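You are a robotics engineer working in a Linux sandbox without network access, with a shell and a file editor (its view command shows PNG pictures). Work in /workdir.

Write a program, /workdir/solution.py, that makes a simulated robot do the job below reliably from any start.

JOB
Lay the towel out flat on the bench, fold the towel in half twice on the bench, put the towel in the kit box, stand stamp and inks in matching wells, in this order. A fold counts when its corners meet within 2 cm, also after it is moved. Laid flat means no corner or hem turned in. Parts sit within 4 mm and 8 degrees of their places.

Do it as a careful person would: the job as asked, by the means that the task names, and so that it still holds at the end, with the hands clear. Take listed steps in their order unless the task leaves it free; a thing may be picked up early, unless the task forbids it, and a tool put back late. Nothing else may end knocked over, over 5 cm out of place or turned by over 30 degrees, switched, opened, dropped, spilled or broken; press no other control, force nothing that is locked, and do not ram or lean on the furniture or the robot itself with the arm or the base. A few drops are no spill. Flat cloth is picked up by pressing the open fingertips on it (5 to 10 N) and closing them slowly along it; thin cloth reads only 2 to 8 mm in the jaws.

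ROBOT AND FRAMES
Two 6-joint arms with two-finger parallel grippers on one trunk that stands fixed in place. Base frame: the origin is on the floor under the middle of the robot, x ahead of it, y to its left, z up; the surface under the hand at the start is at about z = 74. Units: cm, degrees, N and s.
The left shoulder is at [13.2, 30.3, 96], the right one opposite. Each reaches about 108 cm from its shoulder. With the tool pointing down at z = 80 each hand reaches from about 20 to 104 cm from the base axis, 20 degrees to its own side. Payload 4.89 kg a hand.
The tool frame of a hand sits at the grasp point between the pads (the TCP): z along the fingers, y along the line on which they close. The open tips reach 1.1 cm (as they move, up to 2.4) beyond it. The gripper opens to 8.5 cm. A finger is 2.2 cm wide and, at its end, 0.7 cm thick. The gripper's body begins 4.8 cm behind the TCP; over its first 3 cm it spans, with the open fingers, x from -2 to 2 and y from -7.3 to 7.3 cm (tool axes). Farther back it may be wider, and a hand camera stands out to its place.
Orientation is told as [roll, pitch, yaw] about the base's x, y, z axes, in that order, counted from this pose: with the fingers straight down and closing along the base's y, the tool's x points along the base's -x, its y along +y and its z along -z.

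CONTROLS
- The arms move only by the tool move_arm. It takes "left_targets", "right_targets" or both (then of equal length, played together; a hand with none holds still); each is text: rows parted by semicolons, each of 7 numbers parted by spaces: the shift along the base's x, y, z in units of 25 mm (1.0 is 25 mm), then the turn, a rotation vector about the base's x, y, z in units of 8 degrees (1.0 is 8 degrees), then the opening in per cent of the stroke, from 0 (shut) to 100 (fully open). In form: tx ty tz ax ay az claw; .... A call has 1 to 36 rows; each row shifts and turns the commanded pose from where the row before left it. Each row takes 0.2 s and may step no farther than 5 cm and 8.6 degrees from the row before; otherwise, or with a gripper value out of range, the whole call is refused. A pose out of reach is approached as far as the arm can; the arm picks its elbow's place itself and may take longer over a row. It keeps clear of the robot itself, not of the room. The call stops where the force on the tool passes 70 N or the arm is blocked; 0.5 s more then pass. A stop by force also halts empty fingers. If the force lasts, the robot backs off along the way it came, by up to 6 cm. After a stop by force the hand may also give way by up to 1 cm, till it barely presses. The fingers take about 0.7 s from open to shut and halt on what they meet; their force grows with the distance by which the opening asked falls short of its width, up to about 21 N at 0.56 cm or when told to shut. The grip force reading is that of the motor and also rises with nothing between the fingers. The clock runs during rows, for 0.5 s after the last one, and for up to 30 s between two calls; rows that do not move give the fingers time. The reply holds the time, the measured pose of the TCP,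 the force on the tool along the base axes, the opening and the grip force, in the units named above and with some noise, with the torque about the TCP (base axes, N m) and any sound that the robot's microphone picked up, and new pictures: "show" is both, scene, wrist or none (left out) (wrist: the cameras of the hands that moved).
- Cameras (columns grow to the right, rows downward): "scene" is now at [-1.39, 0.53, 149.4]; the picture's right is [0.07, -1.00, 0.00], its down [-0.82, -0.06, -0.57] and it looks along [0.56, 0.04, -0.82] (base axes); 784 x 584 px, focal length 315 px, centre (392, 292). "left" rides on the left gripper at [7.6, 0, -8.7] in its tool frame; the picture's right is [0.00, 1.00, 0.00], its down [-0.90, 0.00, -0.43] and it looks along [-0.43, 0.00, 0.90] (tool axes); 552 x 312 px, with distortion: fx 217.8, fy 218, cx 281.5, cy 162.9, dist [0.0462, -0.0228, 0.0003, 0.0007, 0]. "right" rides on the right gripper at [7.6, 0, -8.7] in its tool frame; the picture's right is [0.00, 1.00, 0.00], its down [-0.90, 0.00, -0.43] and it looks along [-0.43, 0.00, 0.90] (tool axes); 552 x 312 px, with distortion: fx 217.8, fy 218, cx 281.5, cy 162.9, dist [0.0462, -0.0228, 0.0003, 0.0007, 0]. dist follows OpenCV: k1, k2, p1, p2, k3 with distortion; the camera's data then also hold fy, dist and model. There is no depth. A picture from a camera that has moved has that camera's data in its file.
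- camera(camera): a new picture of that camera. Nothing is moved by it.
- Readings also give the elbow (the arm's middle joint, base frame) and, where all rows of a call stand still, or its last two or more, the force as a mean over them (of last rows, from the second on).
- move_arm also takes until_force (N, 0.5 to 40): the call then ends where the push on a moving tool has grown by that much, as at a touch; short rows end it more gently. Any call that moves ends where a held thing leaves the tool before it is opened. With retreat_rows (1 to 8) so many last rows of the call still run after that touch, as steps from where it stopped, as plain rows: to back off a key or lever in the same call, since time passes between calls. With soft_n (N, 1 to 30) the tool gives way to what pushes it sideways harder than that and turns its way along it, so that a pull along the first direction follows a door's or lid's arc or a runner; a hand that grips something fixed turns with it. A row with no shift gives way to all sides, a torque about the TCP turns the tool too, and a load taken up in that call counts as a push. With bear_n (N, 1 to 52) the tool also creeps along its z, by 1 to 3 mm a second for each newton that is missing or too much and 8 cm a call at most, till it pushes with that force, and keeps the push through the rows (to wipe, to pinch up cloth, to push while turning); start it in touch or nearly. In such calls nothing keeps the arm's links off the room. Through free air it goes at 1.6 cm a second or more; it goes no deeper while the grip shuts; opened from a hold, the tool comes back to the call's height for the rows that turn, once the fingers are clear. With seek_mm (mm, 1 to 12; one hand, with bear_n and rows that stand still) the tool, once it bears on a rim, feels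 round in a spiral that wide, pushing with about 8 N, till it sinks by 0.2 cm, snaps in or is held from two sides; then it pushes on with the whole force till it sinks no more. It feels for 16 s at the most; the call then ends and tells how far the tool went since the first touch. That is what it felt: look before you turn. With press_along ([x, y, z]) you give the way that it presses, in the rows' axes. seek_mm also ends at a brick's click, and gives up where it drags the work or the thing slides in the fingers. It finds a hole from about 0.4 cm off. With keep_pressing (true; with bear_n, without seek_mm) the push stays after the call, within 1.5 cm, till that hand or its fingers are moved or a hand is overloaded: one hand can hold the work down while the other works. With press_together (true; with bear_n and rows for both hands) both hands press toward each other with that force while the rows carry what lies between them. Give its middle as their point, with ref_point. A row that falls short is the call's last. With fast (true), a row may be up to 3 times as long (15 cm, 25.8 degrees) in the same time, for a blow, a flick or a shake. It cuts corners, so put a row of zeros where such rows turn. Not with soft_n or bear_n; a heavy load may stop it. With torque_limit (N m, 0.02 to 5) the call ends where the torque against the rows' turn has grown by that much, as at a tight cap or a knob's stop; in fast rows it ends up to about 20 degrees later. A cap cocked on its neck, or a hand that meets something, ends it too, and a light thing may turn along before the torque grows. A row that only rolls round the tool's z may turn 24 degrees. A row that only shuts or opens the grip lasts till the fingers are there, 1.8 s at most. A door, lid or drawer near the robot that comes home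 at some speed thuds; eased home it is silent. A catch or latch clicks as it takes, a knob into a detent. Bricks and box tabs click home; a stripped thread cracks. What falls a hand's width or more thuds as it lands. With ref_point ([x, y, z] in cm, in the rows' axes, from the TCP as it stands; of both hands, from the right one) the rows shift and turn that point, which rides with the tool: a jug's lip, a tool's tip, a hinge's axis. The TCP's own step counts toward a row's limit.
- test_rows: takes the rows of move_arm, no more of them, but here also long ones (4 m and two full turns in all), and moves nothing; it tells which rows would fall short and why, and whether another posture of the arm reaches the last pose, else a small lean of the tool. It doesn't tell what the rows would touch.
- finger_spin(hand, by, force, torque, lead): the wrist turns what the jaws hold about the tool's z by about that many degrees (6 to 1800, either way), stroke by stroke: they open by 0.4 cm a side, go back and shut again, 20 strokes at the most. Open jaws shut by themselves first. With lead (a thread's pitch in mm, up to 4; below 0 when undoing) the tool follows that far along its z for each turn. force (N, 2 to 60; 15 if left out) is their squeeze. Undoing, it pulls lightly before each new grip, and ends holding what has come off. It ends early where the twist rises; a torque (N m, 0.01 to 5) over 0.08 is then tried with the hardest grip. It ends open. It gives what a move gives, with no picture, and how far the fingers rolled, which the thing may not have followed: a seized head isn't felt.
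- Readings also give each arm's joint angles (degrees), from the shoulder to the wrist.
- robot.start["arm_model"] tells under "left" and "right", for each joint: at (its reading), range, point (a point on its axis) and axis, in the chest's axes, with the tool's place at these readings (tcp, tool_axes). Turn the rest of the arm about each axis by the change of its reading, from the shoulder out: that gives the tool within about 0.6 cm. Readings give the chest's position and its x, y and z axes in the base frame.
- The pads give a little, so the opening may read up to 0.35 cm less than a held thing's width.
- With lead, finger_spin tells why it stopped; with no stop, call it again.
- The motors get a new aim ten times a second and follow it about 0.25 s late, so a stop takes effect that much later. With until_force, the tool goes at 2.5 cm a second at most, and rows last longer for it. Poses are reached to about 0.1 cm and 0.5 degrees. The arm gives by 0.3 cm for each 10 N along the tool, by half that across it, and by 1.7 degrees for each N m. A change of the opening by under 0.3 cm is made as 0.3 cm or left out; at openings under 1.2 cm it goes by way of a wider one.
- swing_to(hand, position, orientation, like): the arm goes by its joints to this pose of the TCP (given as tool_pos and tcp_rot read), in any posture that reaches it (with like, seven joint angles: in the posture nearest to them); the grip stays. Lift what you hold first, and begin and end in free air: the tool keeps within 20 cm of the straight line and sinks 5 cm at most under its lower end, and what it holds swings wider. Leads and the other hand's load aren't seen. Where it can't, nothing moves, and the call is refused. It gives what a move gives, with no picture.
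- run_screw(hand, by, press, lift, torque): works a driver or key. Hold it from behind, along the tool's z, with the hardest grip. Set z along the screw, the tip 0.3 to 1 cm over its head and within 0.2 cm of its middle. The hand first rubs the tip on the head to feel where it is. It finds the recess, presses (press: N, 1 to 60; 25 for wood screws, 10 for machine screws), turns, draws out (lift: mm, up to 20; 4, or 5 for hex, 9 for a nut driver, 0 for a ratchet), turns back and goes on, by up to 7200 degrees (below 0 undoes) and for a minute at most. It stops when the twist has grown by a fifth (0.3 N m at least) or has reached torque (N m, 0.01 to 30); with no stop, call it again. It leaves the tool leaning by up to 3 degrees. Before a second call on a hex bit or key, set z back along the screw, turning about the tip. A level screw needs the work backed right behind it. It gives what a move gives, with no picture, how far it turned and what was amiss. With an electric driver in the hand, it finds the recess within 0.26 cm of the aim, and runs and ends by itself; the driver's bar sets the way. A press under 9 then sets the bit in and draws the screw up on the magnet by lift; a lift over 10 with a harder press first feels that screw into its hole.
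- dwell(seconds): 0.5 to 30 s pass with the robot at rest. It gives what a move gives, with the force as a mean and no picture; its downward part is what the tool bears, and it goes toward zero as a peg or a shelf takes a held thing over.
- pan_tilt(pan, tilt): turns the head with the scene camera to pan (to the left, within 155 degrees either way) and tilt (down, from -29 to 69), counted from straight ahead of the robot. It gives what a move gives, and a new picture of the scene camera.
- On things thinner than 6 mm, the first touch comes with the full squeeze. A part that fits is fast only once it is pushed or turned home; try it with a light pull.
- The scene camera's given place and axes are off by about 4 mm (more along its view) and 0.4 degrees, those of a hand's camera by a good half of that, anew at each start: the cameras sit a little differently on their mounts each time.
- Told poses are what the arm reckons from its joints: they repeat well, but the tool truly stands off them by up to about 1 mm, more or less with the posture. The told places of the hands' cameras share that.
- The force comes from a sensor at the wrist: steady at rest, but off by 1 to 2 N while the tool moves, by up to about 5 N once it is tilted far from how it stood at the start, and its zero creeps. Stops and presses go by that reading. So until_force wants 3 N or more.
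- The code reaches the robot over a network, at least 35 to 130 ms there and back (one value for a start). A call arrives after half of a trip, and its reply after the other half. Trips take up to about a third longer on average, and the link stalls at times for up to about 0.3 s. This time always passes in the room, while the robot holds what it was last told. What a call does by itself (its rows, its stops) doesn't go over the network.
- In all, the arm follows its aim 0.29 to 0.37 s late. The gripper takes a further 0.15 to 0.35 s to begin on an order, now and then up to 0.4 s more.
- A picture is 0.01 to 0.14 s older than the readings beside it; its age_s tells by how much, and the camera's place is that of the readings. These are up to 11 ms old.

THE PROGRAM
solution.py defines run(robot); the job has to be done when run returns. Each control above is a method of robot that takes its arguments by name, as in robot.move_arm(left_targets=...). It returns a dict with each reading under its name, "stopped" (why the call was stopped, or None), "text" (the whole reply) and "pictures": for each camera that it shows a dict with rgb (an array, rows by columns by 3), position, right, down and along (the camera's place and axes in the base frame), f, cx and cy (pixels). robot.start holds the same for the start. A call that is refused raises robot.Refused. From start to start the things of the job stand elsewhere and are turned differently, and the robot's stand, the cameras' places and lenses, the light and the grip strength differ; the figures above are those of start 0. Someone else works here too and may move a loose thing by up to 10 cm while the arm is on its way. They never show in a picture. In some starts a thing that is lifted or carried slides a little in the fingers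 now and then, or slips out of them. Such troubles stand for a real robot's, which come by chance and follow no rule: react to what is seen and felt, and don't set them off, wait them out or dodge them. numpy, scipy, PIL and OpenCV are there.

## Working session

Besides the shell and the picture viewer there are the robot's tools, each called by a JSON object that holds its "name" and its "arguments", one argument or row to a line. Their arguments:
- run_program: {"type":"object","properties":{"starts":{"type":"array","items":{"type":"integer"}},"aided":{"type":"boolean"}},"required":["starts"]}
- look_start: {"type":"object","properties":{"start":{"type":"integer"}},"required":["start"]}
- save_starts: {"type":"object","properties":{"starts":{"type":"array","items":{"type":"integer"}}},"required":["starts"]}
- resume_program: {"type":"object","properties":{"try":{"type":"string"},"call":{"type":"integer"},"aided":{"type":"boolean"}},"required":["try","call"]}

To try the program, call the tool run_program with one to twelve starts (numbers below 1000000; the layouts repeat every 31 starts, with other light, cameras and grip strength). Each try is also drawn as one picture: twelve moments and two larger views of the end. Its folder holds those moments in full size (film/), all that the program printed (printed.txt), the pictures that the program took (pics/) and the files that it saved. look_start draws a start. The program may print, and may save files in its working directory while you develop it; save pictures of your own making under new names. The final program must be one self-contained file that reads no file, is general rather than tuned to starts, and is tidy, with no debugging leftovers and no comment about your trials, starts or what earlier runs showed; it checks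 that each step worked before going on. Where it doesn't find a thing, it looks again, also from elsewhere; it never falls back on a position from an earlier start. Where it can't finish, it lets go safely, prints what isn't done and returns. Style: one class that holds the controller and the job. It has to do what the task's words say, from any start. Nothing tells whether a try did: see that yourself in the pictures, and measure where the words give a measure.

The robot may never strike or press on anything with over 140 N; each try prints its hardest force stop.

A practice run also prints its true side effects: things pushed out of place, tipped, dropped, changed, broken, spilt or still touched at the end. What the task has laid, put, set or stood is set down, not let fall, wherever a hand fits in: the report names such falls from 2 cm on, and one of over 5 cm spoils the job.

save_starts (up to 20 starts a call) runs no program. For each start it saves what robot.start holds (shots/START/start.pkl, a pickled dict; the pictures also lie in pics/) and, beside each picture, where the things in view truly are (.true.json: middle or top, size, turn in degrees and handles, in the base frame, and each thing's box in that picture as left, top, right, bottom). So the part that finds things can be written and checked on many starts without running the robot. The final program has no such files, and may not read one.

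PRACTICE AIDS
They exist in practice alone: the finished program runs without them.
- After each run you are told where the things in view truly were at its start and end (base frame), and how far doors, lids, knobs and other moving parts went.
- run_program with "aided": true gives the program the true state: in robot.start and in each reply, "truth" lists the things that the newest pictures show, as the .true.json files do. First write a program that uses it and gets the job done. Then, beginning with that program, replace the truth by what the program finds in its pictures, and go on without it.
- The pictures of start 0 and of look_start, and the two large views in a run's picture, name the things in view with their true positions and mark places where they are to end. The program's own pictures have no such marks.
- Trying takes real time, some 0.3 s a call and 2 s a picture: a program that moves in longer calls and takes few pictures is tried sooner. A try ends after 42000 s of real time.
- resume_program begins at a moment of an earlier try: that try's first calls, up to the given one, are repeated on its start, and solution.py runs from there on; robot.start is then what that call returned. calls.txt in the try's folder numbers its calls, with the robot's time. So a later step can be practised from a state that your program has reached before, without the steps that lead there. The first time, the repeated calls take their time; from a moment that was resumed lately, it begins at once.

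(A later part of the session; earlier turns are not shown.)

{"name": "run_program", "arguments": {
  "starts": [217,187,156,151,223,125,97,224,182,201,94,200],
  "aided": true
}}

```text
start 217: the program ran to its end; ended at 272 s after 120 calls; force stops 0; side effects: none; picture: runs/155_start217/film.png
truly, at the start (base frame, cm): towel middle [58.6, 82.1, 76.2], its own corners [[53.9, 94.4, 74.1], [63.9, 83.2, 74.1], [48.6, 74.0, 74.4], [61.6, 92.4, 74.1]], 18% lying open; bench top [67.3, 15.5, 74.0], turned -90.0 degrees; kit box top [43.8, 23.8, 74.5], turned -90.0 degrees; dot stamp middle [47.8, -0.6, 77.6], turned -175.0 degrees; red ink pot middle [54.4, -0.1, 76.9], turned -85.0 degrees; yellow ink pot middle [41.2, -1.1, 76.9], turned -85.0 degrees; green ink pot middle [34.6, -1.6, 76.9], turned -85.0 degrees; blue ink pot middle [60.9, 0.5, 76.9], turned -85.0 degrees; ink tray middle [47.8, -0.6, 74.5], turned -85.0 degrees; kit box middle [43.8, 20.5, 75.8], turned -90.0 degrees
truly, at the end (base frame, cm): towel middle [85.3, 1.8, 74.1], its own corners [[68.5, 25.5, 74.9], [67.4, -21.1, 74.1], [101.9, -22.4, 74.2], [102.9, 24.7, 74.3]], 99% lying open; bench top [67.3, 15.5, 74.0], turned -90.0 degrees; kit box top [43.8, 23.8, 74.5], turned -90.0 degrees; dot stamp middle [47.8, -0.6, 77.6], turned -175.0 degrees; red ink pot middle [54.4, -0.1, 76.9], turned -85.0 degrees; yellow ink pot middle [41.2, -1.1, 76.9], turned -85.0 degrees; green ink pot middle [34.6, -1.6, 76.9], turned -85.0 degrees; blue ink pot middle [60.9, 0.5, 76.9], turned -85.0 degrees

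start 187: the program ran to its end; ended at 293 s after 121 calls; force stops 0; side effects: none; picture: runs/155_start187/film.png
truly, at the start (base frame, cm): towel middle [75.6, 25.4, 76.8], its own corners [[71.7, 38.5, 74.1], [82.8, 27.7, 74.1], [62.9, 14.8, 74.1], [74.1, 34.4, 78.4]], 15% lying open; bench top [82.3, -29.5, 74.0], turned -90.0 degrees; kit box top [58.8, -21.2, 74.5], turned -90.0 degrees; dot stamp middle [59.9, -47.3, 77.6], turned -177.0 degrees; red ink pot middle [66.5, -47.0, 76.9], turned -87.0 degrees; yellow ink pot middle [53.4, -47.7, 76.9], turned -87.0 degrees; green ink pot middle [46.8, -48.0, 76.9], turned -87.0 degrees; blue ink pot middle [73.1, -46.6, 76.9], turned -87.0 degrees; kit box middle [58.8, -24.5, 75.8], turned -90.0 degrees; ink tray middle [59.9, -47.3, 74.5], turned -87.0 degrees
truly, at the end (base frame, cm): towel middle [53.3, 6.3, 74.6], its own corners [[39.9, 1.3, 74.1], [38.7, 7.1, 73.9], [43.3, -3.8, 74.1], [43.9, -4.1, 74.1]], 31% lying open; bench top [82.3, -29.5, 74.0], turned -90.0 degrees; kit box top [58.8, -21.2, 74.5], turned -90.0 degrees; dot stamp middle [59.9, -47.3, 77.6], turned -177.0 degrees; red ink pot middle [66.5, -47.0, 76.9], turned -87.0 degrees; yellow ink pot middle [53.4, -47.7, 76.9], turned -87.0 degrees; green ink pot middle [46.8, -48.0, 76.9], turned -87.0 degrees; blue ink pot middle [73.1, -46.6, 76.9], turned -87.0 degrees; kit box middle [58.8, -24.5, 75.8], turned -90.0 degrees; ink tray middle [59.9, -47.3, 74.5], turned -87.0 degrees

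start 156: the program ran to its end; ended at 296 s after 121 calls; force stops 0; side effects: none; picture: runs/155_start156/film.png
truly, at the start (base frame, cm): towel middle [75.6, 25.4, 76.8], its own corners [[71.7, 38.5, 74.1], [82.8, 27.7, 74.1], [62.9, 14.8, 74.1], [74.1, 34.4, 78.4]], 15% lying open; bench top [82.3, -29.5, 74.0], turned -90.0 degrees; kit box top [58.8, -21.2, 74.5], turned -90.0 degrees; dot stamp middle [59.9, -47.3, 77.6], turned -177.0 degrees; red ink pot middle [66.5, -47.0, 76.9], turned -87.0 degrees; yellow ink pot middle [53.4, -47.7, 76.9], turned -87.0 degrees; green ink pot middle [46.8, -48.0, 76.9], turned -87.0 degrees; blue ink pot middle [73.1, -46.6, 76.9], turned -87.0 degrees; kit box middle [58.8, -24.5, 75.8], turned -90.0 degrees; ink tray middle [59.9, -47.3, 74.5], turned -87.0 degrees
truly, at the end (base frame, cm): towel middle [53.1, 6.8, 74.6], its own corners [[39.0, 2.5, 74.1], [38.5, 9.7, 74.8], [43.3, -3.6, 74.1], [43.7, -4.8, 74.6]], 32% lying open; bench top [82.3, -29.5, 74.0], turned -90.0 degrees; kit box top [58.8, -21.2, 74.5], turned -90.0 degrees; dot stamp middle [59.9, -47.3, 77.6], turned -177.0 degrees; red ink pot middle [66.5, -47.0, 76.9], turned -87.0 degrees; yellow ink pot middle [53.4, -47.7, 76.9], turned -87.0 degrees; green ink pot middle [46.8, -48.0, 76.9], turned -87.0 degrees; blue ink pot middle [73.1, -46.6, 76.9], turned -87.0 degrees; kit box middle [58.8, -24.5, 75.8], turned -90.0 degrees; ink tray middle [59.9, -47.3, 74.5], turned -87.0 degrees

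start 151: the program ran to its end; ended at 280 s after 135 calls; force stops 0; side effects: towel is still touched; picture: runs/155_start151/film.png
truly, at the start (base frame, cm): towel middle [68.1, 37.6, 76.2], its own corners [[67.6, 50.8, 74.1], [73.5, 36.9, 74.1], [51.5, 34.9, 74.1], [74.1, 46.7, 74.1]], 20% lying open; bench top [82.3, -19.5, 74.0], turned -90.0 degrees; kit box top [58.8, -11.2, 74.5], turned -90.0 degrees; dot stamp middle [61.0, -39.8, 77.6], turned -78.0 degrees; red ink pot middle [67.8, -39.9, 76.9], turned 178.0 degrees; yellow ink pot middle [53.5, -39.3, 76.9], turned -89.0 degrees; green ink pot middle [46.9, -39.4, 76.9], turned -89.0 degrees; blue ink pot middle [73.7, -39.8, 76.9], turned 107.0 degrees; kit box middle [58.8, -14.5, 75.8], turned -90.0 degrees; ink tray middle [60.1, -39.1, 74.5], turned -89.0 degrees
truly, at the end (base frame, cm): towel middle [66.4, 29.3, 74.5], its own corners [[51.6, 53.0, 74.9], [50.9, 6.1, 74.5], [80.3, 5.3, 74.9], [83.4, 52.4, 74.5]], 91% lying open; kit box top [58.8, -11.2, 74.5], turned -90.0 degrees; kit box middle [58.8, -14.5, 75.8], turned -90.0 degrees

start 223: the program ran to its end; ended at 475 s after 200 calls; force stops 0; side effects: none; picture: runs/155_start223/film.png
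truly, at the start (base frame, cm): towel middle [79.7, 32.9, 76.8], its own corners [[80.4, 46.1, 74.1], [85.2, 31.4, 74.1], [64.9, 29.6, 74.1], [82.0, 40.7, 78.9]], 17% lying open; bench top [87.3, -24.5, 74.0], turned -90.0 degrees; kit box top [63.8, -16.2, 74.5], turned -90.0 degrees; dot stamp middle [67.1, -43.4, 77.6], turned -81.0 degrees; red ink pot middle [74.3, -41.4, 76.9], turned -80.0 degrees; yellow ink pot middle [61.3, -43.8, 76.9], turned -80.0 degrees; green ink pot middle [54.8, -45.0, 76.9], turned -80.0 degrees; blue ink pot middle [80.8, -40.2, 76.9], turned -80.0 degrees; ink tray middle [67.8, -42.6, 74.5], turned -80.0 degrees; kit box middle [63.8, -19.5, 75.8], turned -90.0 degrees
truly, at the end (base frame, cm): towel middle [64.8, -15.7, 74.9], its own corners [[53.3, -6.9, 74.7], [53.8, -7.4, 74.7], [54.0, -7.3, 74.6], [55.6, -6.6, 76.9]], 27% lying open; bench top [87.3, -24.5, 74.0], turned -90.0 degrees; kit box top [64.2, -16.1, 74.5], turned -91.0 degrees; dot stamp middle [67.1, -43.4, 77.6], turned -81.0 degrees; red ink pot middle [74.3, -41.4, 76.9], turned -80.0 degrees; yellow ink pot middle [61.3, -43.8, 76.9], turned -80.0 degrees; green ink pot middle [54.8, -45.0, 76.9], turned -80.0 degrees; blue ink pot middle [80.8, -40.2, 76.9], turned -80.0 degrees; kit box middle [64.1, -19.4, 75.8], turned -91.0 degrees; ink tray middle [67.8, -42.6, 74.5], turned -80.0 degrees

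start 125: the program ran to its end; ended at 302 s after 122 calls; force stops 0; side effects: none; picture: runs/155_start125/film.png
truly, at the start (base frame, cm): towel middle [75.6, 25.4, 76.8], its own corners [[71.7, 38.5, 74.1], [82.8, 27.7, 74.1], [62.9, 14.8, 74.1], [74.1, 34.4, 78.4]], 15% lying open; bench top [82.3, -29.5, 74.0], turned -90.0 degrees; kit box top [58.8, -21.2, 74.5], turned -90.0 degrees; dot stamp middle [59.9, -47.3, 77.6], turned -177.0 degrees; red ink pot middle [66.5, -47.0, 76.9], turned -87.0 degrees; yellow ink pot middle [53.4, -47.7, 76.9], turned -87.0 degrees; green ink pot middle [46.8, -48.0, 76.9], turned -87.0 degrees; blue ink pot middle [73.1, -46.6, 76.9], turned -87.0 degrees; ink tray middle [59.9, -47.3, 74.5], turned -87.0 degrees; kit box middle [58.8, -24.5, 75.8], turned -90.0 degrees
truly, at the end (base frame, cm): towel middle [53.8, 1.8, 74.7], its own corners [[39.2, 4.4, 74.2], [38.8, -1.6, 73.8], [44.2, 12.4, 74.3], [44.2, 12.7, 74.1]], 31% lying open; bench top [82.3, -29.5, 74.0], turned -90.0 degrees; kit box top [58.8, -21.2, 74.5], turned -90.0 degrees; dot stamp middle [59.9, -47.3, 77.6], turned -177.0 degrees; red ink pot middle [66.5, -47.0, 76.9], turned -87.0 degrees; yellow ink pot middle [53.4, -47.7, 76.9], turned -87.0 degrees; green ink pot middle [46.8, -48.0, 76.9], turned -87.0 degrees; blue ink pot middle [73.1, -46.6, 76.9], turned -87.0 degrees; kit box middle [58.8, -24.5, 75.8], turned -90.0 degrees; ink tray middle [59.9, -47.3, 74.5], turned -87.0 degrees

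start 97: the program ran to its end; ended at 285 s after 113 calls; force stops 0; side effects: none; picture: runs/155_start97/film.png
truly, at the start (base frame, cm): towel middle [75.1, 41.6, 76.3], its own corners [[68.3, 52.6, 74.1], [80.9, 44.3, 74.1], [69.0, 32.4, 74.1], [69.4, 52.3, 74.3]], 17% lying open; bench top [87.3, -14.5, 74.0], turned -90.0 degrees; kit box top [63.8, -6.2, 74.5], turned -90.0 degrees; dot stamp middle [68.7, -31.5, 77.6], turned -172.0 degrees; red ink pot middle [75.2, -30.6, 76.9], turned -82.0 degrees; yellow ink pot middle [62.2, -32.5, 76.9], turned -82.0 degrees; green ink pot middle [55.6, -33.4, 76.9], turned -82.0 degrees; blue ink pot middle [81.8, -29.7, 76.9], turned -82.0 degrees; ink tray middle [68.7, -31.5, 74.5], turned -82.0 degrees; kit box middle [63.8, -9.5, 75.8], turned -90.0 degrees
truly, at the end (base frame, cm): towel middle [65.0, 33.0, 74.4], its own corners [[68.6, 62.6, 74.1], [73.3, 23.3, 74.1], [53.9, 15.8, 75.3], [82.4, 32.9, 75.9]], 49% lying open; bench top [87.3, -14.5, 74.0], turned -90.0 degrees; kit box top [63.8, -6.2, 74.5], turned -90.0 degrees; dot stamp middle [68.7, -31.5, 77.6], turned -172.0 degrees; red ink pot middle [75.2, -30.6, 76.9], turned -82.0 degrees; yellow ink pot middle [62.2, -32.5, 76.9], turned -82.0 degrees; green ink pot middle [55.6, -33.4, 76.9], turned -82.0 degrees; blue ink pot middle [81.8, -29.7, 76.9], turned -82.0 degrees; kit box middle [63.8, -9.5, 75.8], turned -90.0 degrees

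start 224: the program ran to its end; ended at 311 s after 132 calls; force stops 0; side effects: none; picture: runs/155_start224/film.png
truly, at the start (base frame, cm): towel middle [60.6, 33.3, 76.6], its own corners [[58.7, 46.6, 74.1], [66.7, 32.7, 74.1], [50.8, 26.0, 74.1], [65.0, 42.6, 76.1]], 16% lying open; bench top [77.3, -24.5, 74.0], turned -90.0 degrees; kit box top [53.8, -16.2, 74.5], turned -90.0 degrees; dot stamp middle [56.8, -43.5, 77.6], turned -176.0 degrees; red ink pot middle [63.4, -43.1, 76.9], turned -86.0 degrees; yellow ink pot middle [50.2, -44.0, 76.9], turned -86.0 degrees; green ink pot middle [43.7, -44.5, 76.9], turned -86.0 degrees; blue ink pot middle [70.0, -42.6, 76.9], turned -86.0 degrees; ink tray middle [56.8, -43.5, 74.5], turned -86.0 degrees; kit box middle [53.8, -19.5, 75.8], turned -90.0 degrees
truly, at the end (base frame, cm): towel middle [69.0, 24.3, 74.1], its own corners [[86.5, 47.6, 75.1], [83.8, 3.0, 74.1], [51.6, 0.9, 74.2], [52.3, 47.6, 74.2]], 99% lying open; bench top [77.3, -24.5, 74.0], turned -90.0 degrees; kit box top [53.8, -16.2, 74.5], turned -90.0 degrees; green ink pot middle [43.7, -44.5, 76.9], turned -86.0 degrees; kit box middle [53.8, -19.5, 75.8], turned -90.0 degrees

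start 182: the program ran to its end; ended at 280 s after 123 calls; force stops 0; side effects: none; picture: runs/155_start182/film.png
truly, at the start (base frame, cm): towel middle [68.1, 37.6, 76.2], its own corners [[67.6, 50.8, 74.1], [73.5, 36.9, 74.1], [51.5, 34.9, 74.1], [74.1, 46.7, 74.1]], 20% lying open; bench top [82.3, -19.5, 74.0], turned -90.0 degrees; kit box top [58.8, -11.2, 74.5], turned -90.0 degrees; dot stamp middle [61.0, -39.8, 77.6], turned -78.0 degrees; red ink pot middle [67.8, -39.9, 76.9], turned 178.0 degrees; yellow ink pot middle [53.5, -39.3, 76.9], turned -89.0 degrees; green ink pot middle [46.9, -39.4, 76.9], turned -89.0 degrees; blue ink pot middle [73.7, -39.8, 76.9], turned 107.0 degrees; kit box middle [58.8, -14.5, 75.8], turned -90.0 degrees; ink tray middle [60.1, -39.1, 74.5], turned -89.0 degrees
truly, at the end (base frame, cm): towel middle [65.5, 30.5, 74.1], its own corners [[83.2, 54.1, 74.1], [81.6, 7.0, 75.1], [48.0, 7.1, 74.8], [48.8, 53.9, 74.3]], 99% lying open; bench top [82.3, -19.5, 74.0], turned -90.0 degrees; kit box top [58.8, -11.2, 74.5], turned -90.0 degrees; kit box middle [58.8, -14.5, 75.8], turned -90.0 degrees

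start 201: the program ran to its end; ended at 311 s after 132 calls; force stops 0; side effects: none; picture: runs/155_start201/film.png
truly, at the start (base frame, cm): towel middle [83.3, 38.6, 76.4], its own corners [[79.1, 51.1, 74.1], [89.6, 38.6, 74.1], [69.8, 28.1, 74.1], [82.5, 49.4, 75.8]], 16% lying open; bench top [97.3, -24.5, 74.0], turned -90.0 degrees; kit box top [73.8, -16.2, 74.5], turned -90.0 degrees; dot stamp middle [74.3, -44.2, 77.6], turned -176.0 degrees; red ink pot middle [80.9, -43.7, 76.9], turned -86.0 degrees; yellow ink pot middle [67.7, -44.6, 76.9], turned -86.0 degrees; green ink pot middle [61.1, -45.1, 76.9], turned -86.0 degrees; blue ink pot middle [87.5, -43.2, 76.9], turned -86.0 degrees; ink tray middle [74.3, -44.2, 74.5], turned -86.0 degrees; kit box middle [73.8, -19.5, 75.8], turned -90.0 degrees
truly, at the end (base frame, cm): towel middle [66.6, 23.5, 74.2], its own corners [[59.3, 0.6, 74.4], [60.5, 46.5, 75.5], [56.5, 46.3, 74.5], [59.2, -0.3, 74.1]], 52% lying open; bench top [97.3, -24.5, 74.0], turned -90.0 degrees; kit box top [73.8, -16.2, 74.5], turned -90.0 degrees; kit box middle [73.8, -19.5, 75.8], turned -90.0 degrees

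start 94: the program ran to its end; ended at 504 s after 221 calls; force stops 0; side effects: none; picture: runs/155_start94/film.png
truly, at the start (base frame, cm): towel middle [75.6, 25.4, 76.8], its own corners [[71.7, 38.5, 74.1], [82.8, 27.7, 74.1], [62.9, 14.8, 74.1], [74.1, 34.4, 78.4]], 15% lying open; bench top [82.3, -29.5, 74.0], turned -90.0 degrees; kit box top [58.8, -21.2, 74.5], turned -90.0 degrees; dot stamp middle [59.9, -47.3, 77.6], turned -177.0 degrees; red ink pot middle [66.5, -47.0, 76.9], turned -87.0 degrees; yellow ink pot middle [53.4, -47.7, 76.9], turned -87.0 degrees; green ink pot middle [46.8, -48.0, 76.9], turned -87.0 degrees; blue ink pot middle [73.1, -46.6, 76.9], turned -87.0 degrees; ink tray middle [59.9, -47.3, 74.5], turned -87.0 degrees; kit box middle [58.8, -24.5, 75.8], turned -90.0 degrees
truly, at the end (base frame, cm): towel middle [59.5, -21.2, 74.8], its own corners [[49.0, -12.5, 74.6], [49.0, -13.0, 75.3], [48.6, -13.0, 75.1], [48.9, -12.4, 75.2]], 26% lying open; bench top [82.3, -29.5, 74.0], turned -90.0 degrees; kit box top [59.0, -21.2, 74.5], turned -90.0 degrees; dot stamp middle [59.9, -47.3, 77.6], turned -177.0 degrees; red ink pot middle [66.5, -47.0, 76.9], turned -87.0 degrees; yellow ink pot middle [53.4, -47.7, 76.9], turned -87.0 degrees; green ink pot middle [46.8, -48.0, 76.9], turned -87.0 degrees; blue ink pot middle [73.1, -46.6, 76.9], turned -87.0 degrees; kit box middle [59.0, -24.5, 75.8], turned -90.0 degrees; ink tray middle [59.9, -47.3, 74.5], turned -87.0 degrees

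start 200: the program ran to its end; ended at 430 s after 170 calls; force stops 0; side effects: none; picture: runs/155_start200/film.png
truly, at the start (base frame, cm): towel middle [55.7, 69.1, 76.7], its own corners [[54.9, 82.6, 74.1], [62.0, 69.2, 74.1], [40.8, 66.3, 74.1], [59.1, 78.5, 77.3]], 16% lying open; bench top [62.3, 10.5, 74.0], turned -90.0 degrees; kit box top [38.8, 18.8, 74.5], turned -90.0 degrees; dot stamp middle [41.2, -7.9, 77.6], turned -168.0 degrees; red ink pot middle [47.6, -6.4, 76.9], turned -78.0 degrees; yellow ink pot middle [34.8, -9.3, 76.9], turned -78.0 degrees; green ink pot middle [28.3, -10.7, 76.9], turned -78.0 degrees; blue ink pot middle [54.1, -5.0, 76.9], turned -78.0 degrees; kit box middle [38.8, 15.5, 75.8], turned -90.0 degrees; ink tray middle [41.2, -7.9, 74.5], turned -78.0 degrees
truly, at the end (base frame, cm): towel middle [68.8, 18.0, 74.4], its own corners [[56.5, 26.2, 75.1], [57.2, 26.2, 74.1], [59.0, 27.1, 74.1], [55.8, 21.1, 74.7]], 28% lying open; bench top [62.3, 10.5, 74.0], turned -90.0 degrees; kit box top [38.8, 18.8, 74.5], turned -90.0 degrees; dot stamp middle [41.2, -7.9, 77.6], turned -168.0 degrees; red ink pot middle [47.6, -6.4, 76.9], turned -78.0 degrees; yellow ink pot middle [34.8, -9.3, 76.9], turned -78.0 degrees; green ink pot middle [28.3, -10.7, 76.9], turned -78.0 degrees; blue ink pot middle [54.1, -5.0, 76.9], turned -78.0 degrees; kit box middle [38.8, 15.5, 75.8], turned -90.0 degrees; ink tray middle [41.2, -7.9, 74.5], turned -78.0 degrees
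```

```bash
cd /workdir; bash dev/k.sh 155 "VAR|K ..\.(see|hang)|SWEPT|BARE|ERR|FLAT"
```

```text
== 125
VAR 1
FLAT 74 147
K f1.see 103 [[0.1,-0.7,0.9],[0.1,0.1,0.2]] | 0.7/1.1 | top 1.0 w 8.51 8.51
BARE 107 left moved -0.2
SWEPT 115 f2 0.25 0.64
K f2.hang 117 len -3.7 -1.8 1.8 -4.1 out 4.1 -2.4 2.4 3.4 at 25.4 12.0 | 13.4/14.4 | top 25.1 w 0.2 0.56
K f2.see 122 len -5.2 -0.2 0.2 -5.2 out 5.7 -2.6 2.6 5.4 at 26.5 11.6 z 0.0 0.1 -0.3 0.2 | 15.3/15.3 | top 2.9 w 8.51 5.04
ERR 122 truly bad
== 151
VAR 1
FLAT 126 243
ERR 135 stopped in row 5 (left hand): the held thing left the tool; the commanded pose is now the measured o
== 156
VAR 0
FLAT 71 136
K f1.see 100 [[0.1,-0.4,0.7],[0.1,0.0,0.2]] | 0.4/0.8 | top 0.8 w 8.53 8.53
BARE 104 right moved -0.3
SWEPT 112 f2 0.29 0.32
K f2.hang 114 len -3.3 -1.5 1.5 -3.8 out 2.9 3.4 -3.4 4.6 at 25.2 12.0 | 17.1/17.3 | top 25.4 w 0.23 0.2
K f2.see 121 len -4.5 0.2 -0.2 -5.0 out 4.0 2.1 -2.1 5.2 at 26.5 12.2 z 0.0 0.7 0.0 0.5 | 15.4/15.4 | top 3.0 w 8.53 4.99
ERR 121 truly bad
== 182
VAR 0
ERR late
== 187
VAR 1
FLAT 71 132
K f1.see 100 [[0.5,-1.3,0.2],[0.1,-0.1,0.2]] | 1.4/1.4 | top 1.3 w 8.47 8.51
BARE 104 right moved -0.2
SWEPT 112 f2 0.29 0.25
K f2.hang 114 len -2.8 -1.2 1.2 -3.7 out 4.0 1.6 -1.6 4.9 at 24.8 10.8 | 12.6/12.9 | top 25.2 w 0.29 0.25
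K f2.see 121 len -4.0 0.6 -0.6 -4.6 out 4.9 0.2 -0.2 5.2 at 25.7 11.5 z 0.0 -0.2 0.0 0.0 | 12.3/12.3 | top 3.0 w 8.47 5.04
ERR 121 truly bad
== 200
VAR 1
FLAT 119 255
K f1.see 150 [[3.7,-0.2,0.4],[0.8,-0.4,0.5]] | 3.7/3.7 | top 2.1 w 8.51 8.51
BARE 154 left moved -0.3
SWEPT 162 f2 0.51 0.32
K f2.hang 165 len -1.5 0.0 0.0 0.5 out 0.3 0.2 -0.2 -5.4 at 22.1 15.4 | 7.3/7.5 | top 29.0 w 0.19 0.32
K f2.see 170 len -2.1 -0.4 0.4 1.1 out 0.9 0.0 0.0 -5.1 at 20.8 16.1 z 0.0 0.0 1.0 0.6 | 6.8/6.8 | top 3.0 w 8.51 4.99
ERR 170 truly bad
== 201
VAR 1
FLAT 103 223
K f1.see 132 [[4.0,0.2,1.0],[0.1,0.9,0.3]] | 4.0/4.1 | top 1.5 w 8.52 8.52
ERR 132 truly bad
== 217
VAR 0
ERR late
== 223
VAR 0
FLAT 129 268
K f1.see 158 [[0.8,1.2,2.0],[-0.0,0.1,0.2]] | 1.4/2.5 | top 2.1 w 8.52 8.52
BARE 162 left moved -0.3
SWEPT 170 f2 0.4 0.32
K f2.hang 172 len -0.5 -0.1 0.1 -1.4 out -0.1 -0.2 0.2 -0.4 at 22.6 16.0 | 4.0/4.1 | top 25.0 w 0.4 0.32
K f2.see 177 len -0.4 -0.1 0.1 -0.9 out -0.1 -0.4 0.4 -0.4 at 22.0 17.0 z 0.0 0.1 0.1 2.3 | 1.3/2.5 | top 2.4 w 8.52 5.04
BARE 182 left moved 0.2
SWEPT 190 bx 0.6 0.4
K bx.hang 192 len -0.1 -0.1 0.1 -2.9 out -0.3 -0.1 0.1 0.6 at 22.3 16.3 | 5.0/5.7 | top 28.5 w 0.36 0.36
K bx.see 200 len -0.5 -0.3 0.3 -2.0 out -0.1 -0.2 0.2 0.6 at 20.7 17.7 z 0.5 0.6 0.6 2.8 | 2.3/3.2 | top 2.9 w 8.52 5.08
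== 224
VAR 1
ERR late
== 94
VAR 0
FLAT 150 299
K f1.see 179 [[0.1,0.4,0.2],[0.1,0.1,0.4]] | 0.4/0.5 | top 1.2 w 8.53 8.53
BARE 183 left moved 0.3
SWEPT 191 f2 0.4 0.53
K f2.hang 193 len -0.2 0.0 0.0 -0.7 out 0.3 0.4 -0.4 0.4 at 22.1 15.9 | 1.9/2.0 | top 25.3 w 0.35 0.47
K f2.see 198 len -0.1 -0.1 0.1 -0.1 out 0.2 0.4 -0.3 -0.1 at 21.5 17.6 z 0.0 0.6 0.6 0.6 | 0.7/0.9 | top 1.4 w 8.53 5.05
BARE 203 left moved -0.1
SWEPT 211 bx 0.8 0.4
K bx.hang 213 len 0.1 0.1 -0.1 -0.9 out 0.4 0.5 -0.5 0.8 at 21.9 15.5 | 1.8/2.1 | top 28.7 w 0.4 0.35
K bx.see 221 len -0.2 -0.1 0.1 -0.2 out 0.2 0.3 -0.3 -0.3 at 20.3 17.2 z 0.5 1.1 1.0 1.2 | 0.7/0.9 | top 2.0 w 8.47 5.08
== 97
VAR 0
ERR late
```

```bash
cd /workdir; cat dev/at.py | cut -c1-240; for s in 125 156 187 94 223; do grep -hE "pinch_ridge/(settle|stroke)" runs/155_start$s/log.txt | tail -3 | sed 's/stopped.*//; s/pick_up.pinch_ridge.//' | cut -c1-170; done; python3 dev/at.py -z 155_125:114 155_156:112 155_187:112 155_94:190 155_223:169 155_94:210
```

```text
import sys,glob,cv2,numpy as np,re,json
# at.py RUN_startN:call,call ... -> tmp/a.png  (pictures by my call numbers)
import pickle
def recs(d):
    f=open(d+'/states.pkl','rb')
    while 1:
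        try: yield pickle.load(f)
        except EOFError: return
T=[]; Z='-z' in sys.argv
for a in sys.argv[1+Z:]:
    r,p=a.split(':'); d=f'/workdir/runs/{r.replace("_","_start")}'
    fs=sorted(glob.glob(d+'/pics/*.png')); fs=[f for f in fs if not f.split('/')[-1].startswith('000')]
    ns=[r[0] for r in recs(d) if r[1] in('camera','pan_tilt')]
    for q in p.split(','):
        i=min(range(len(ns)),key=lambda i:abs(ns[i]-int(q))); f=fs[i+len(fs)-len(ns)]; im=cv2.imread(f)
        if 'scene' in f:
            c=json.load(open(f[:-4]+'.json')); t=[t for t in json.load(open(f[:-4]+'.true.json')) if t['name']=='towel'] if glob.glob(f[:-4]+'.true.json') else []
            P=np.array([54,38,77.])-c['position']; z=P@c['along']; x,y=int(c['cx']+c['f']*(P@c['right'])/z),int(c['cy']+c['f']*(P@c['down'])/z)
            im=cv2.resize(im[y-62:y+62,x-110:x+110],(552,312),interpolation=cv2.INTER_CUBIC)
        elif Z: im=cv2.resize(im[120:250,170:400],(552,312),interpolation=cv2.INTER_CUBIC)
        im=(255*(im/255)**.7).astype(np.uint8); cv2.putText(im,f'{r} {ns[i]} '+f.split('_')[-1][:-4],(3,14),0,.5,(0,0,255)); T.append(im)
n=3 if len(T)>4 else 2
while len(T)%n: T.append(0*T[0])
cv2.imwrite('/workdir/tmp/a.png',np.vstack([np.hstack(T[i:i+n]) for i in range(0,len(T),n)]))
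111 t266 r642 settle  l[43.1,18.0,74.1,0.0,0.1,0.0] F[-0.2,-0.1,1.8] w4.2 
112 t269 r655 settle  r[58.6,18.0,74.1,180.0,-6.9,0.3] F[-0.6,-0.1,2.0] w4.23 
113 t278 r711 stroke  l[43.1,17.9,74.2,0.1,0.4,0.1] F[0.6,-0.5,9.9] w0.25 r[58.6,18.1,74.2,180.2,-6.9,0.3] F[-0.2,1.0,11.5] w0.64 
108 t255 r622 settle  l[58.7,18.9,74.2,-0.5,-13.8,0.0] F[-0.3,0.3,2.1] w4.21 
109 t258 r631 settle  r[42.7,19.1,74.1,-0.3,7.1,0.1] F[0.5,0.7,1.6] w4.23 
110 t267 r678 stroke  l[58.7,18.8,74.3,-0.6,-13.6,-0.2] F[-2.3,0.5,10.9] w0.29 r[42.8,19.1,74.2,-0.4,7.5,0.0] F[1.4,-1.4,10.3] w0.32 
108 t251 r642 settle  l[58.3,17.9,74.2,0.0,-14.3,-0.3] F[-1.0,0.3,2.1] w4.2 
109 t254 r650 settle  r[42.6,18.0,74.0,0.0,7.0,0.2] F[-0.7,-0.1,2.2] w4.24 
110 t264 r713 stroke  l[58.3,17.9,74.4,0.0,-13.9,-0.2] F[-0.9,1.4,9.6] w0.29 r[42.7,18.0,74.2,-0.1,7.0,0.2] F[-1.2,-0.6,10.1] w0.25 
187 t416 r936 settle  l[42.4,19.1,74.1,-0.6,0.1,-0.0] F[-0.7,0.6,2.6] w4.25 
188 t418 r944 settle  r[58.8,19.0,74.1,179.5,-6.8,-0.0] F[-0.6,-0.5,1.6] w4.25 
189 t429 r1011 stroke  l[42.5,19.0,74.2,-0.6,0.4,-0.0] F[0.0,1.1,7.9] w0.4 r[58.8,19.0,74.2,179.4,-6.8,0.2] F[-0.2,0.1,10.8] w0.53 
166 t385 r938 settle  l[48.4,24.2,74.1,0.2,-0.1,-0.0] F[-0.3,0.2,1.7] w4.24 
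167 t387 r951 settle  r[64.1,24.2,74.1,180.0,-7.2,0.1] F[-0.5,1.1,0.8] w4.24 
168 t396 r1018 stroke  l[48.4,24.2,74.2,0.0,0.2,0.2] F[-0.3,0.1,5.3] w0.4 r[64.1,24.3,74.3,179.9,-6.5,0.4] F[0.0,1.3,9.4] w0.32 
```

View /workdir/tmp/a.png

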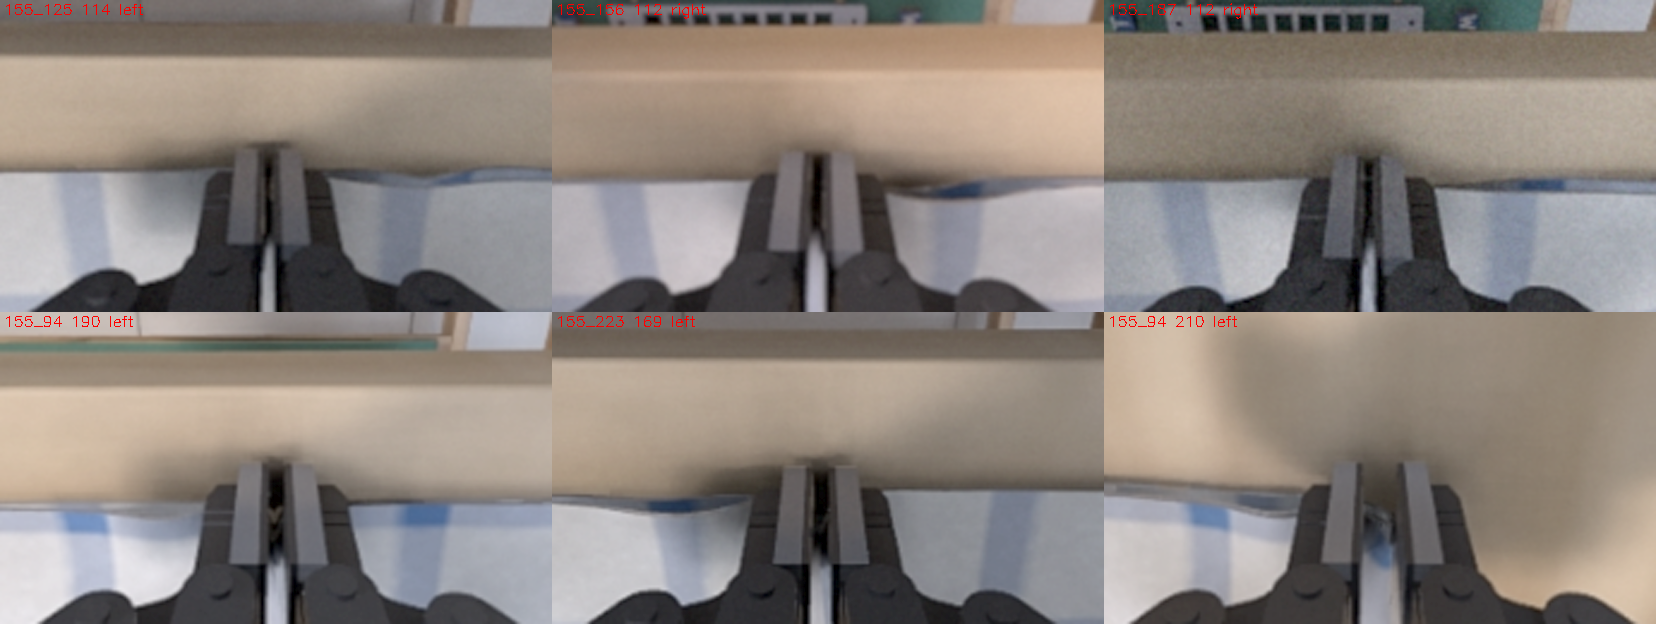

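```bash
cd /workdir; for s in 125 156 187 94 223 200; do echo == $s; grep -hE "^>> K (f2|bx).(start|pin)" runs/155_start$s/log.txt | cut -d'|' -f1 | cut -c6- | sed 's/  */ /g'; grep -hE "/fly |fly/carry|draw_down/carry" runs/155_start$s/log.txt | tail -n +4 | awk '{printf "%s:",$2; for(i=1;i<=NF;i++) if($i~/^w[0-9]/) printf "%s ",$i} END{print ""}'; done
```

```text
== 125
f2.start 104 len -0.3 0.4 -0.4 -0.5 out -0.0 0.1 -0.1 -0.2 at 23.8 16.2 z 0.9 0.0 0.0 0.2 
f2.pin 115 len -0.4 0.3 -0.3 -0.6 out 0.1 0.2 -0.2 -0.1 at 22.3 16.0 z 0.8 0.0 0.0 0.1 
t280:w0.2 w0.64 t287:w0.2 w0.56 t294:w0.2 w0.31 
== 156
f2.start 101 len -0.0 -0.0 0.0 -0.4 out -0.4 -0.3 0.3 0.2 at 23.7 16.1 z 0.2 0.0 0.0 0.7 
f2.pin 112 len -0.1 0.0 -0.0 -0.5 out -0.5 -0.4 0.4 0.2 at 22.0 16.3 z 0.2 0.0 0.0 0.7 
t269:w0.29 w0.2 t276:w0.23 w0.2 t283:w0.23 w0.2 
== 187
f2.start 101 len -0.3 -0.4 0.4 -0.9 out -0.1 -0.0 0.0 -0.5 at 23.8 16.0 z 0.2 0.0 0.0 0.2 
f2.pin 112 len -0.6 -0.5 0.5 -0.7 out -0.1 0.0 -0.0 -0.5 at 22.1 16.0 z 0.2 0.0 0.0 0.2 
t267:w0.29 w0.25 t273:w0.29 w0.25 t280:w0.29 w0.25 
== 94
f2.start 180 len -0.1 -0.2 0.2 -0.2 out 0.3 0.4 -0.4 -0.5 at 23.5 16.0 z 0.4 0.0 0.0 0.2 
f2.pin 191 len -0.1 -0.1 0.1 -0.3 out 0.4 0.6 -0.6 -0.6 at 21.9 15.9 z 0.3 0.0 0.0 0.2 
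bx.pin 211 len -0.1 -0.1 0.1 -0.0 out 0.3 0.3 -0.3 -0.2 at 20.6 15.7 z 0.0 0.6 0.6 0.6 
t431:w0.4 w0.47 t438:w0.35 w0.47 t445:w0.35 w0.45 t477:w0.4 w0.35 t485:w0.4 w0.35 t492:w0.4 w0.35 
== 223
f2.start 159 len -0.1 -0.2 0.2 -1.0 out 0.1 0.1 -0.1 -0.9 at 23.7 16.1 z 0.2 0.0 0.0 2.0 
f2.pin 170 len -0.1 -0.1 0.1 -1.0 out 0.3 0.2 -0.2 -0.9 at 22.1 15.9 z 0.1 0.0 0.0 2.0 
bx.pin 190 len -0.5 -0.2 0.2 -0.9 out -0.1 -0.4 0.4 -0.4 at 20.8 16.2 z 0.0 0.1 0.1 2.2 
t399:w0.4 w0.32 t406:w0.4 w0.32 t413:w0.36 w0.32 t446:w0.36 w0.36 t454:w0.36 w0.36 t460:w0.36 w0.36 
== 200
f2.start 151 len -0.4 -0.1 0.1 0.2 out -0.9 -0.1 0.1 -3.6 at 23.3 16.1 z 0.8 0.3 0.5 0.9 
f2.pin 162 len -0.1 0.2 -0.2 -0.1 out -1.5 -0.7 0.7 -3.0 at 21.7 15.7 z 0.8 0.3 0.5 0.9 
t406:w0.19 w0.32 t413:w0.19 w0.32 t415:w0.19 w0.32 t422:w0.26 w0.32 
```

```bash
cd /workdir; cat src/55_smooth.py; grep -hE "^(12[7-9]|13[0-5]) " runs/155_start151/log.txt | cut -c1-220 | tail -5
```

```text
    # ------------------------------------------------------------------ smoothing

    def smooth_out(self, shape, tolerance):
        """Sweep out turned edges while that helps.  Gives the outline, and whether it is flat."""
        if not self.well_placed(shape) and self.slide(shape):
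            shape = self.find_towel()
        totals = [np.inf, np.inf]
        while True:
            shape = self.scan(shape)
            if not self.lies_open(shape):
                return shape, False
            flaws = [flaw for flaw in self.flaws_of(shape) if flaw.size > 0.75]
            flat = all(flaw.size < tolerance for flaw in flaws)
            totals.append(sum(flaw.size for flaw in flaws))
            if not flaws or totals[-1] > 0.8 * totals[-2 if flat else -3]:
                return shape, flat
            self.iron(flaws)

    def square_up(self, shape):
        """Stretch the shorter diagonal of a towel that is pulled askew.  Gives its new outline."""
        for _ in range(3):
            corners = self.box_round(shape).corners
            short, long = sorted((corners[[0, 2]], corners[[1, 3]]), key=lambda ends: self.gap(*ends))
            skew, way = self.gap(*long) - self.gap(*short), self.unit(short[0] - short[1])
            if skew < 0.6 or not any(
                    self.shove({hand: end + SIDE[hand] * np.outer([-inset, 0.45 + 0.4 * skew - inset], way)
                                for hand, end in zip(HANDS, short)}, rows=5) for inset in (4.5, 8, 12)):
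                break
            shape = self.scan(shape)
        return shape

    def well_placed(self, shape):
        """Whether an open towel lies clear on the bench, with room for the hands at its corners."""
        room = min(self.clearance(shape.outline).min(), self.on_bench(shape.outline).min() - 1)
        return self.gap(shape.centre, self.site.centre) < 1.5 or (
            room > 1.0 and all(self.plan_pair(pair, -side) for side, pair in self.corners_of(shape).items()))

    def flaws_of(self, shape):
        """Where an open towel's corners and sides should end, which way, and how much they lack."""
        box = self.box_round(shape)
        lacks = np.maximum(np.tile([TOWEL_SHORT, TOWEL_LONG], 2) - box.sides - 0.6, 0)
        for i, (corner, size) in enumerate(zip(box.corners, box.missing)):
            along = self.unit(box.corners[i - 3] - corner)
            out = -self.leftward(along)
            crease = shape.outline[np.linalg.norm(shape.outline - corner, axis=1) < 1.1 * size + 0.1]
            yield SimpleNamespace(point=corner, size=size,
                                  out=self.unit(corner - crease.mean(axis=0) + 0.3 * (out - along)))
            way, notch = ((shape.outline - corner) @ np.column_stack([along, -out])).T
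            lack = np.interp(way, [0, box.sides[i]], [lacks[i - 1], lacks[i - 3]])
            ends = np.linspace(5, box.sides[i] - 5, 3 + i % 2)
            for first, last in zip(ends, ends[1:]):
                own = (way > first) & (way < last) & (notch < 12)
                worst = np.argmax(np.where(own, notch - 0.05 * abs(way - (first + last) / 2), -np.inf))
                yield SimpleNamespace(point=corner + way[worst] * along + lack[worst] * out, out=out,
                                      size=0.7 * (notch[worst] + lack[worst]))

    def pressings(self, hand, points):
        """The ways for the shut fingertips to go from point to point on the bench without turning."""
        now, heading = self.pose(hand)[3], self.heading(points[1] - points[0])
        lean = 1.05 * max((self.leaned(hand, self.at(point, BENCH_Z + 2, 0.0))[4:6] for point in points),
                          key=np.linalg.norm)
        for turn in (-90, 90, 0, 180):
            pose = self.unwound(hand, self.at(points[0], BENCH_Z, heading + turn, lean))
            pose[2] += abs(self.turn_of(pose).as_matrix()[2, :2]) @ FINGERTIP_HALVES
            last = self.shifted(pose, points[1] - points[0])
            if all(self.comfortable(hand, end, 0.4) and self.headroom(end, 0.0) > 0.6
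                   for end in (pose, last)):
                yield SimpleNamespace(pose=pose, last=last,
                                      cost=(turn % 180 == 0) + abs(pose[3] - now) / 300)

    def iron(self, flaws):
        """Share flaws out between the hands, and work on two at a time where there is room."""
        queues = {hand: [] for hand in HANDS}
        for flaw in flaws:
            leftish = (flaw.point - self.site.centre) @ self.site.left > 0
            for hand in HANDS if leftish else HANDS[::-1]:
                stands = list(self.ironing_stands(hand, flaw))
                if stands:
                    queues[hand].append(stands)
                    break
        while any(queues.values()):
            options = {hand: queue[0] for hand, queue in queues.items() if queue}
            stands = self.cheapest(options, STROKE) or self.cheapest(dict([options.popitem()]), STROKE)
            self.iron_at(stands)
            for hand in stands:
                queues[hand].pop(0)

    def ironing_stands(self, hand, flaw):
        """The poses in which a hand's wide open fingers straddle a turned edge."""
        crease, behind = flaw.point - flaw.size * flaw.out, max(3.7 - flaw.size, flaw.size - 1.2)
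        for swing in (0, 20, -20, 38, -38):
            out = self.toward(self.heading(flaw.out) + swing)
            for pose in self.stances(hand, crease - behind * out, out, 0.0, 6.0):
                cost = abs(swing) + np.hypot(*pose[4:6]) + abs(pose[3] - self.pose(hand)[3]) / 30
                yield SimpleNamespace(pose=pose, out=out, cost=cost, flaw=flaw)

    def iron_at(self, stands):
        """Pin the cloth with one finger, and sweep it outward with the other."""
        roll = self.roll_over(-HOVER, 1.2)
        self.touch_down({hand: stand.pose - [*3.0 * stand.out, 0, 0, *roll * stand.out]
                         for hand, stand in stands.items()}, dict.fromkeys(stands, 1.2))
        self.stroke({hand: stand.out for hand, stand in stands.items()}, 7.2, 5, (1, 8, 4), -HOVER)
        self.lift(stands, 7, step=1.5, opening=STROKE)

    def slide(self, shape):
        """Press on both ends of the open towel and slide it onto the site.  False if it can't."""
        corners = self.box_round(shape).corners
        middle, left = corners.mean(axis=0), self.unit([1, 1, -1, -1] @ corners)
        leading = np.sign((self.site.centre - middle) @ self.site.ahead)
        for lead, half in product((9 * leading, 0, -9 * leading), (18, 13)):
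            if self.shove({hand: [middle - lead * self.leftward(left) + SIDE[hand] * half * left,
                                  self.on_site(lead, SIDE[hand] * half)] for hand in HANDS}):
                self.laid = [self.on_site(*np.array([-self.leftward(left), left]) @ (place - middle))
                             for place in self.laid]
                self.towel_near = self.site.centre
                return True
        return False

    def shove(self, tracks, rows=13):
        """Press shut fingertips on the cloth and slide them from point to point, if the arms can."""
        stands = self.cheapest({hand: list(self.pressings(hand, track)) for hand, track in tracks.items()}, 0.0)
        if stands:
            self.travel({hand: self.raised(stand.pose, 0.9) for hand, stand in stands.items()},
                        over=BENCH_Z + 8, opening=0.0)
            self.play({hand: self.pose(hand) + np.outer([0, 1, 1], stand.last - stand.pose)
                       for hand, stand in stands.items()}, [4, rows, 1], bear_n=4, press_along=[0, 0, -1])
            self.lift(stands, 7)
        return bool(stands)
131 t263 r616 lift_and_lay/pick_up/pinch_ridge  l[65.6,51.0,76.5,-89.6,0.0,0.0] F[-0.7,0.8,-0.2] w4.61 r[65.8,7.9,76.5,-89.7,0.1,-0.1] F[0.3,0.1,0.2] w4.64 
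132 t266 r621 pick_up/pinch_ridge/settle  l[65.6,51.0,74.0,-89.6,-0.1,-0.0] F[-1.1,0.4,0.8] w4.61 stopped in row 9 (left hand): the force on the tool changed by as much as was asked; the c
133 t268 r629 pick_up/pinch_ridge/settle  r[65.8,7.9,74.0,-89.7,0.1,-0.2] F[-0.5,-0.2,0.6] w4.64 stopped in row 9 (right hand): the force on the tool changed by as much as was asked; the 
134 t278 r676 pick_up/pinch_ridge/stroke  l[65.7,51.1,74.2,-89.6,0.2,0.0] F[-3.3,-0.5,10.2] w0.0 r[65.9,7.9,74.2,-89.7,0.1,0.2] F[0.5,1.0,11.0] w0.32 
135 t280 r682 fold_lengthwise/lift_and_lay/fly  l[65.6,51.1,77.7,-89.7,0.2,-0.2] F[-0.5,-0.7,-0.4] w0.0 r[65.7,7.8,77.6,-89.7,-0.1,-0.3] F[0.7,-0.2,-0.7] w0.29 stopped in row 5 (left hand): the held thing left the tool; 
```

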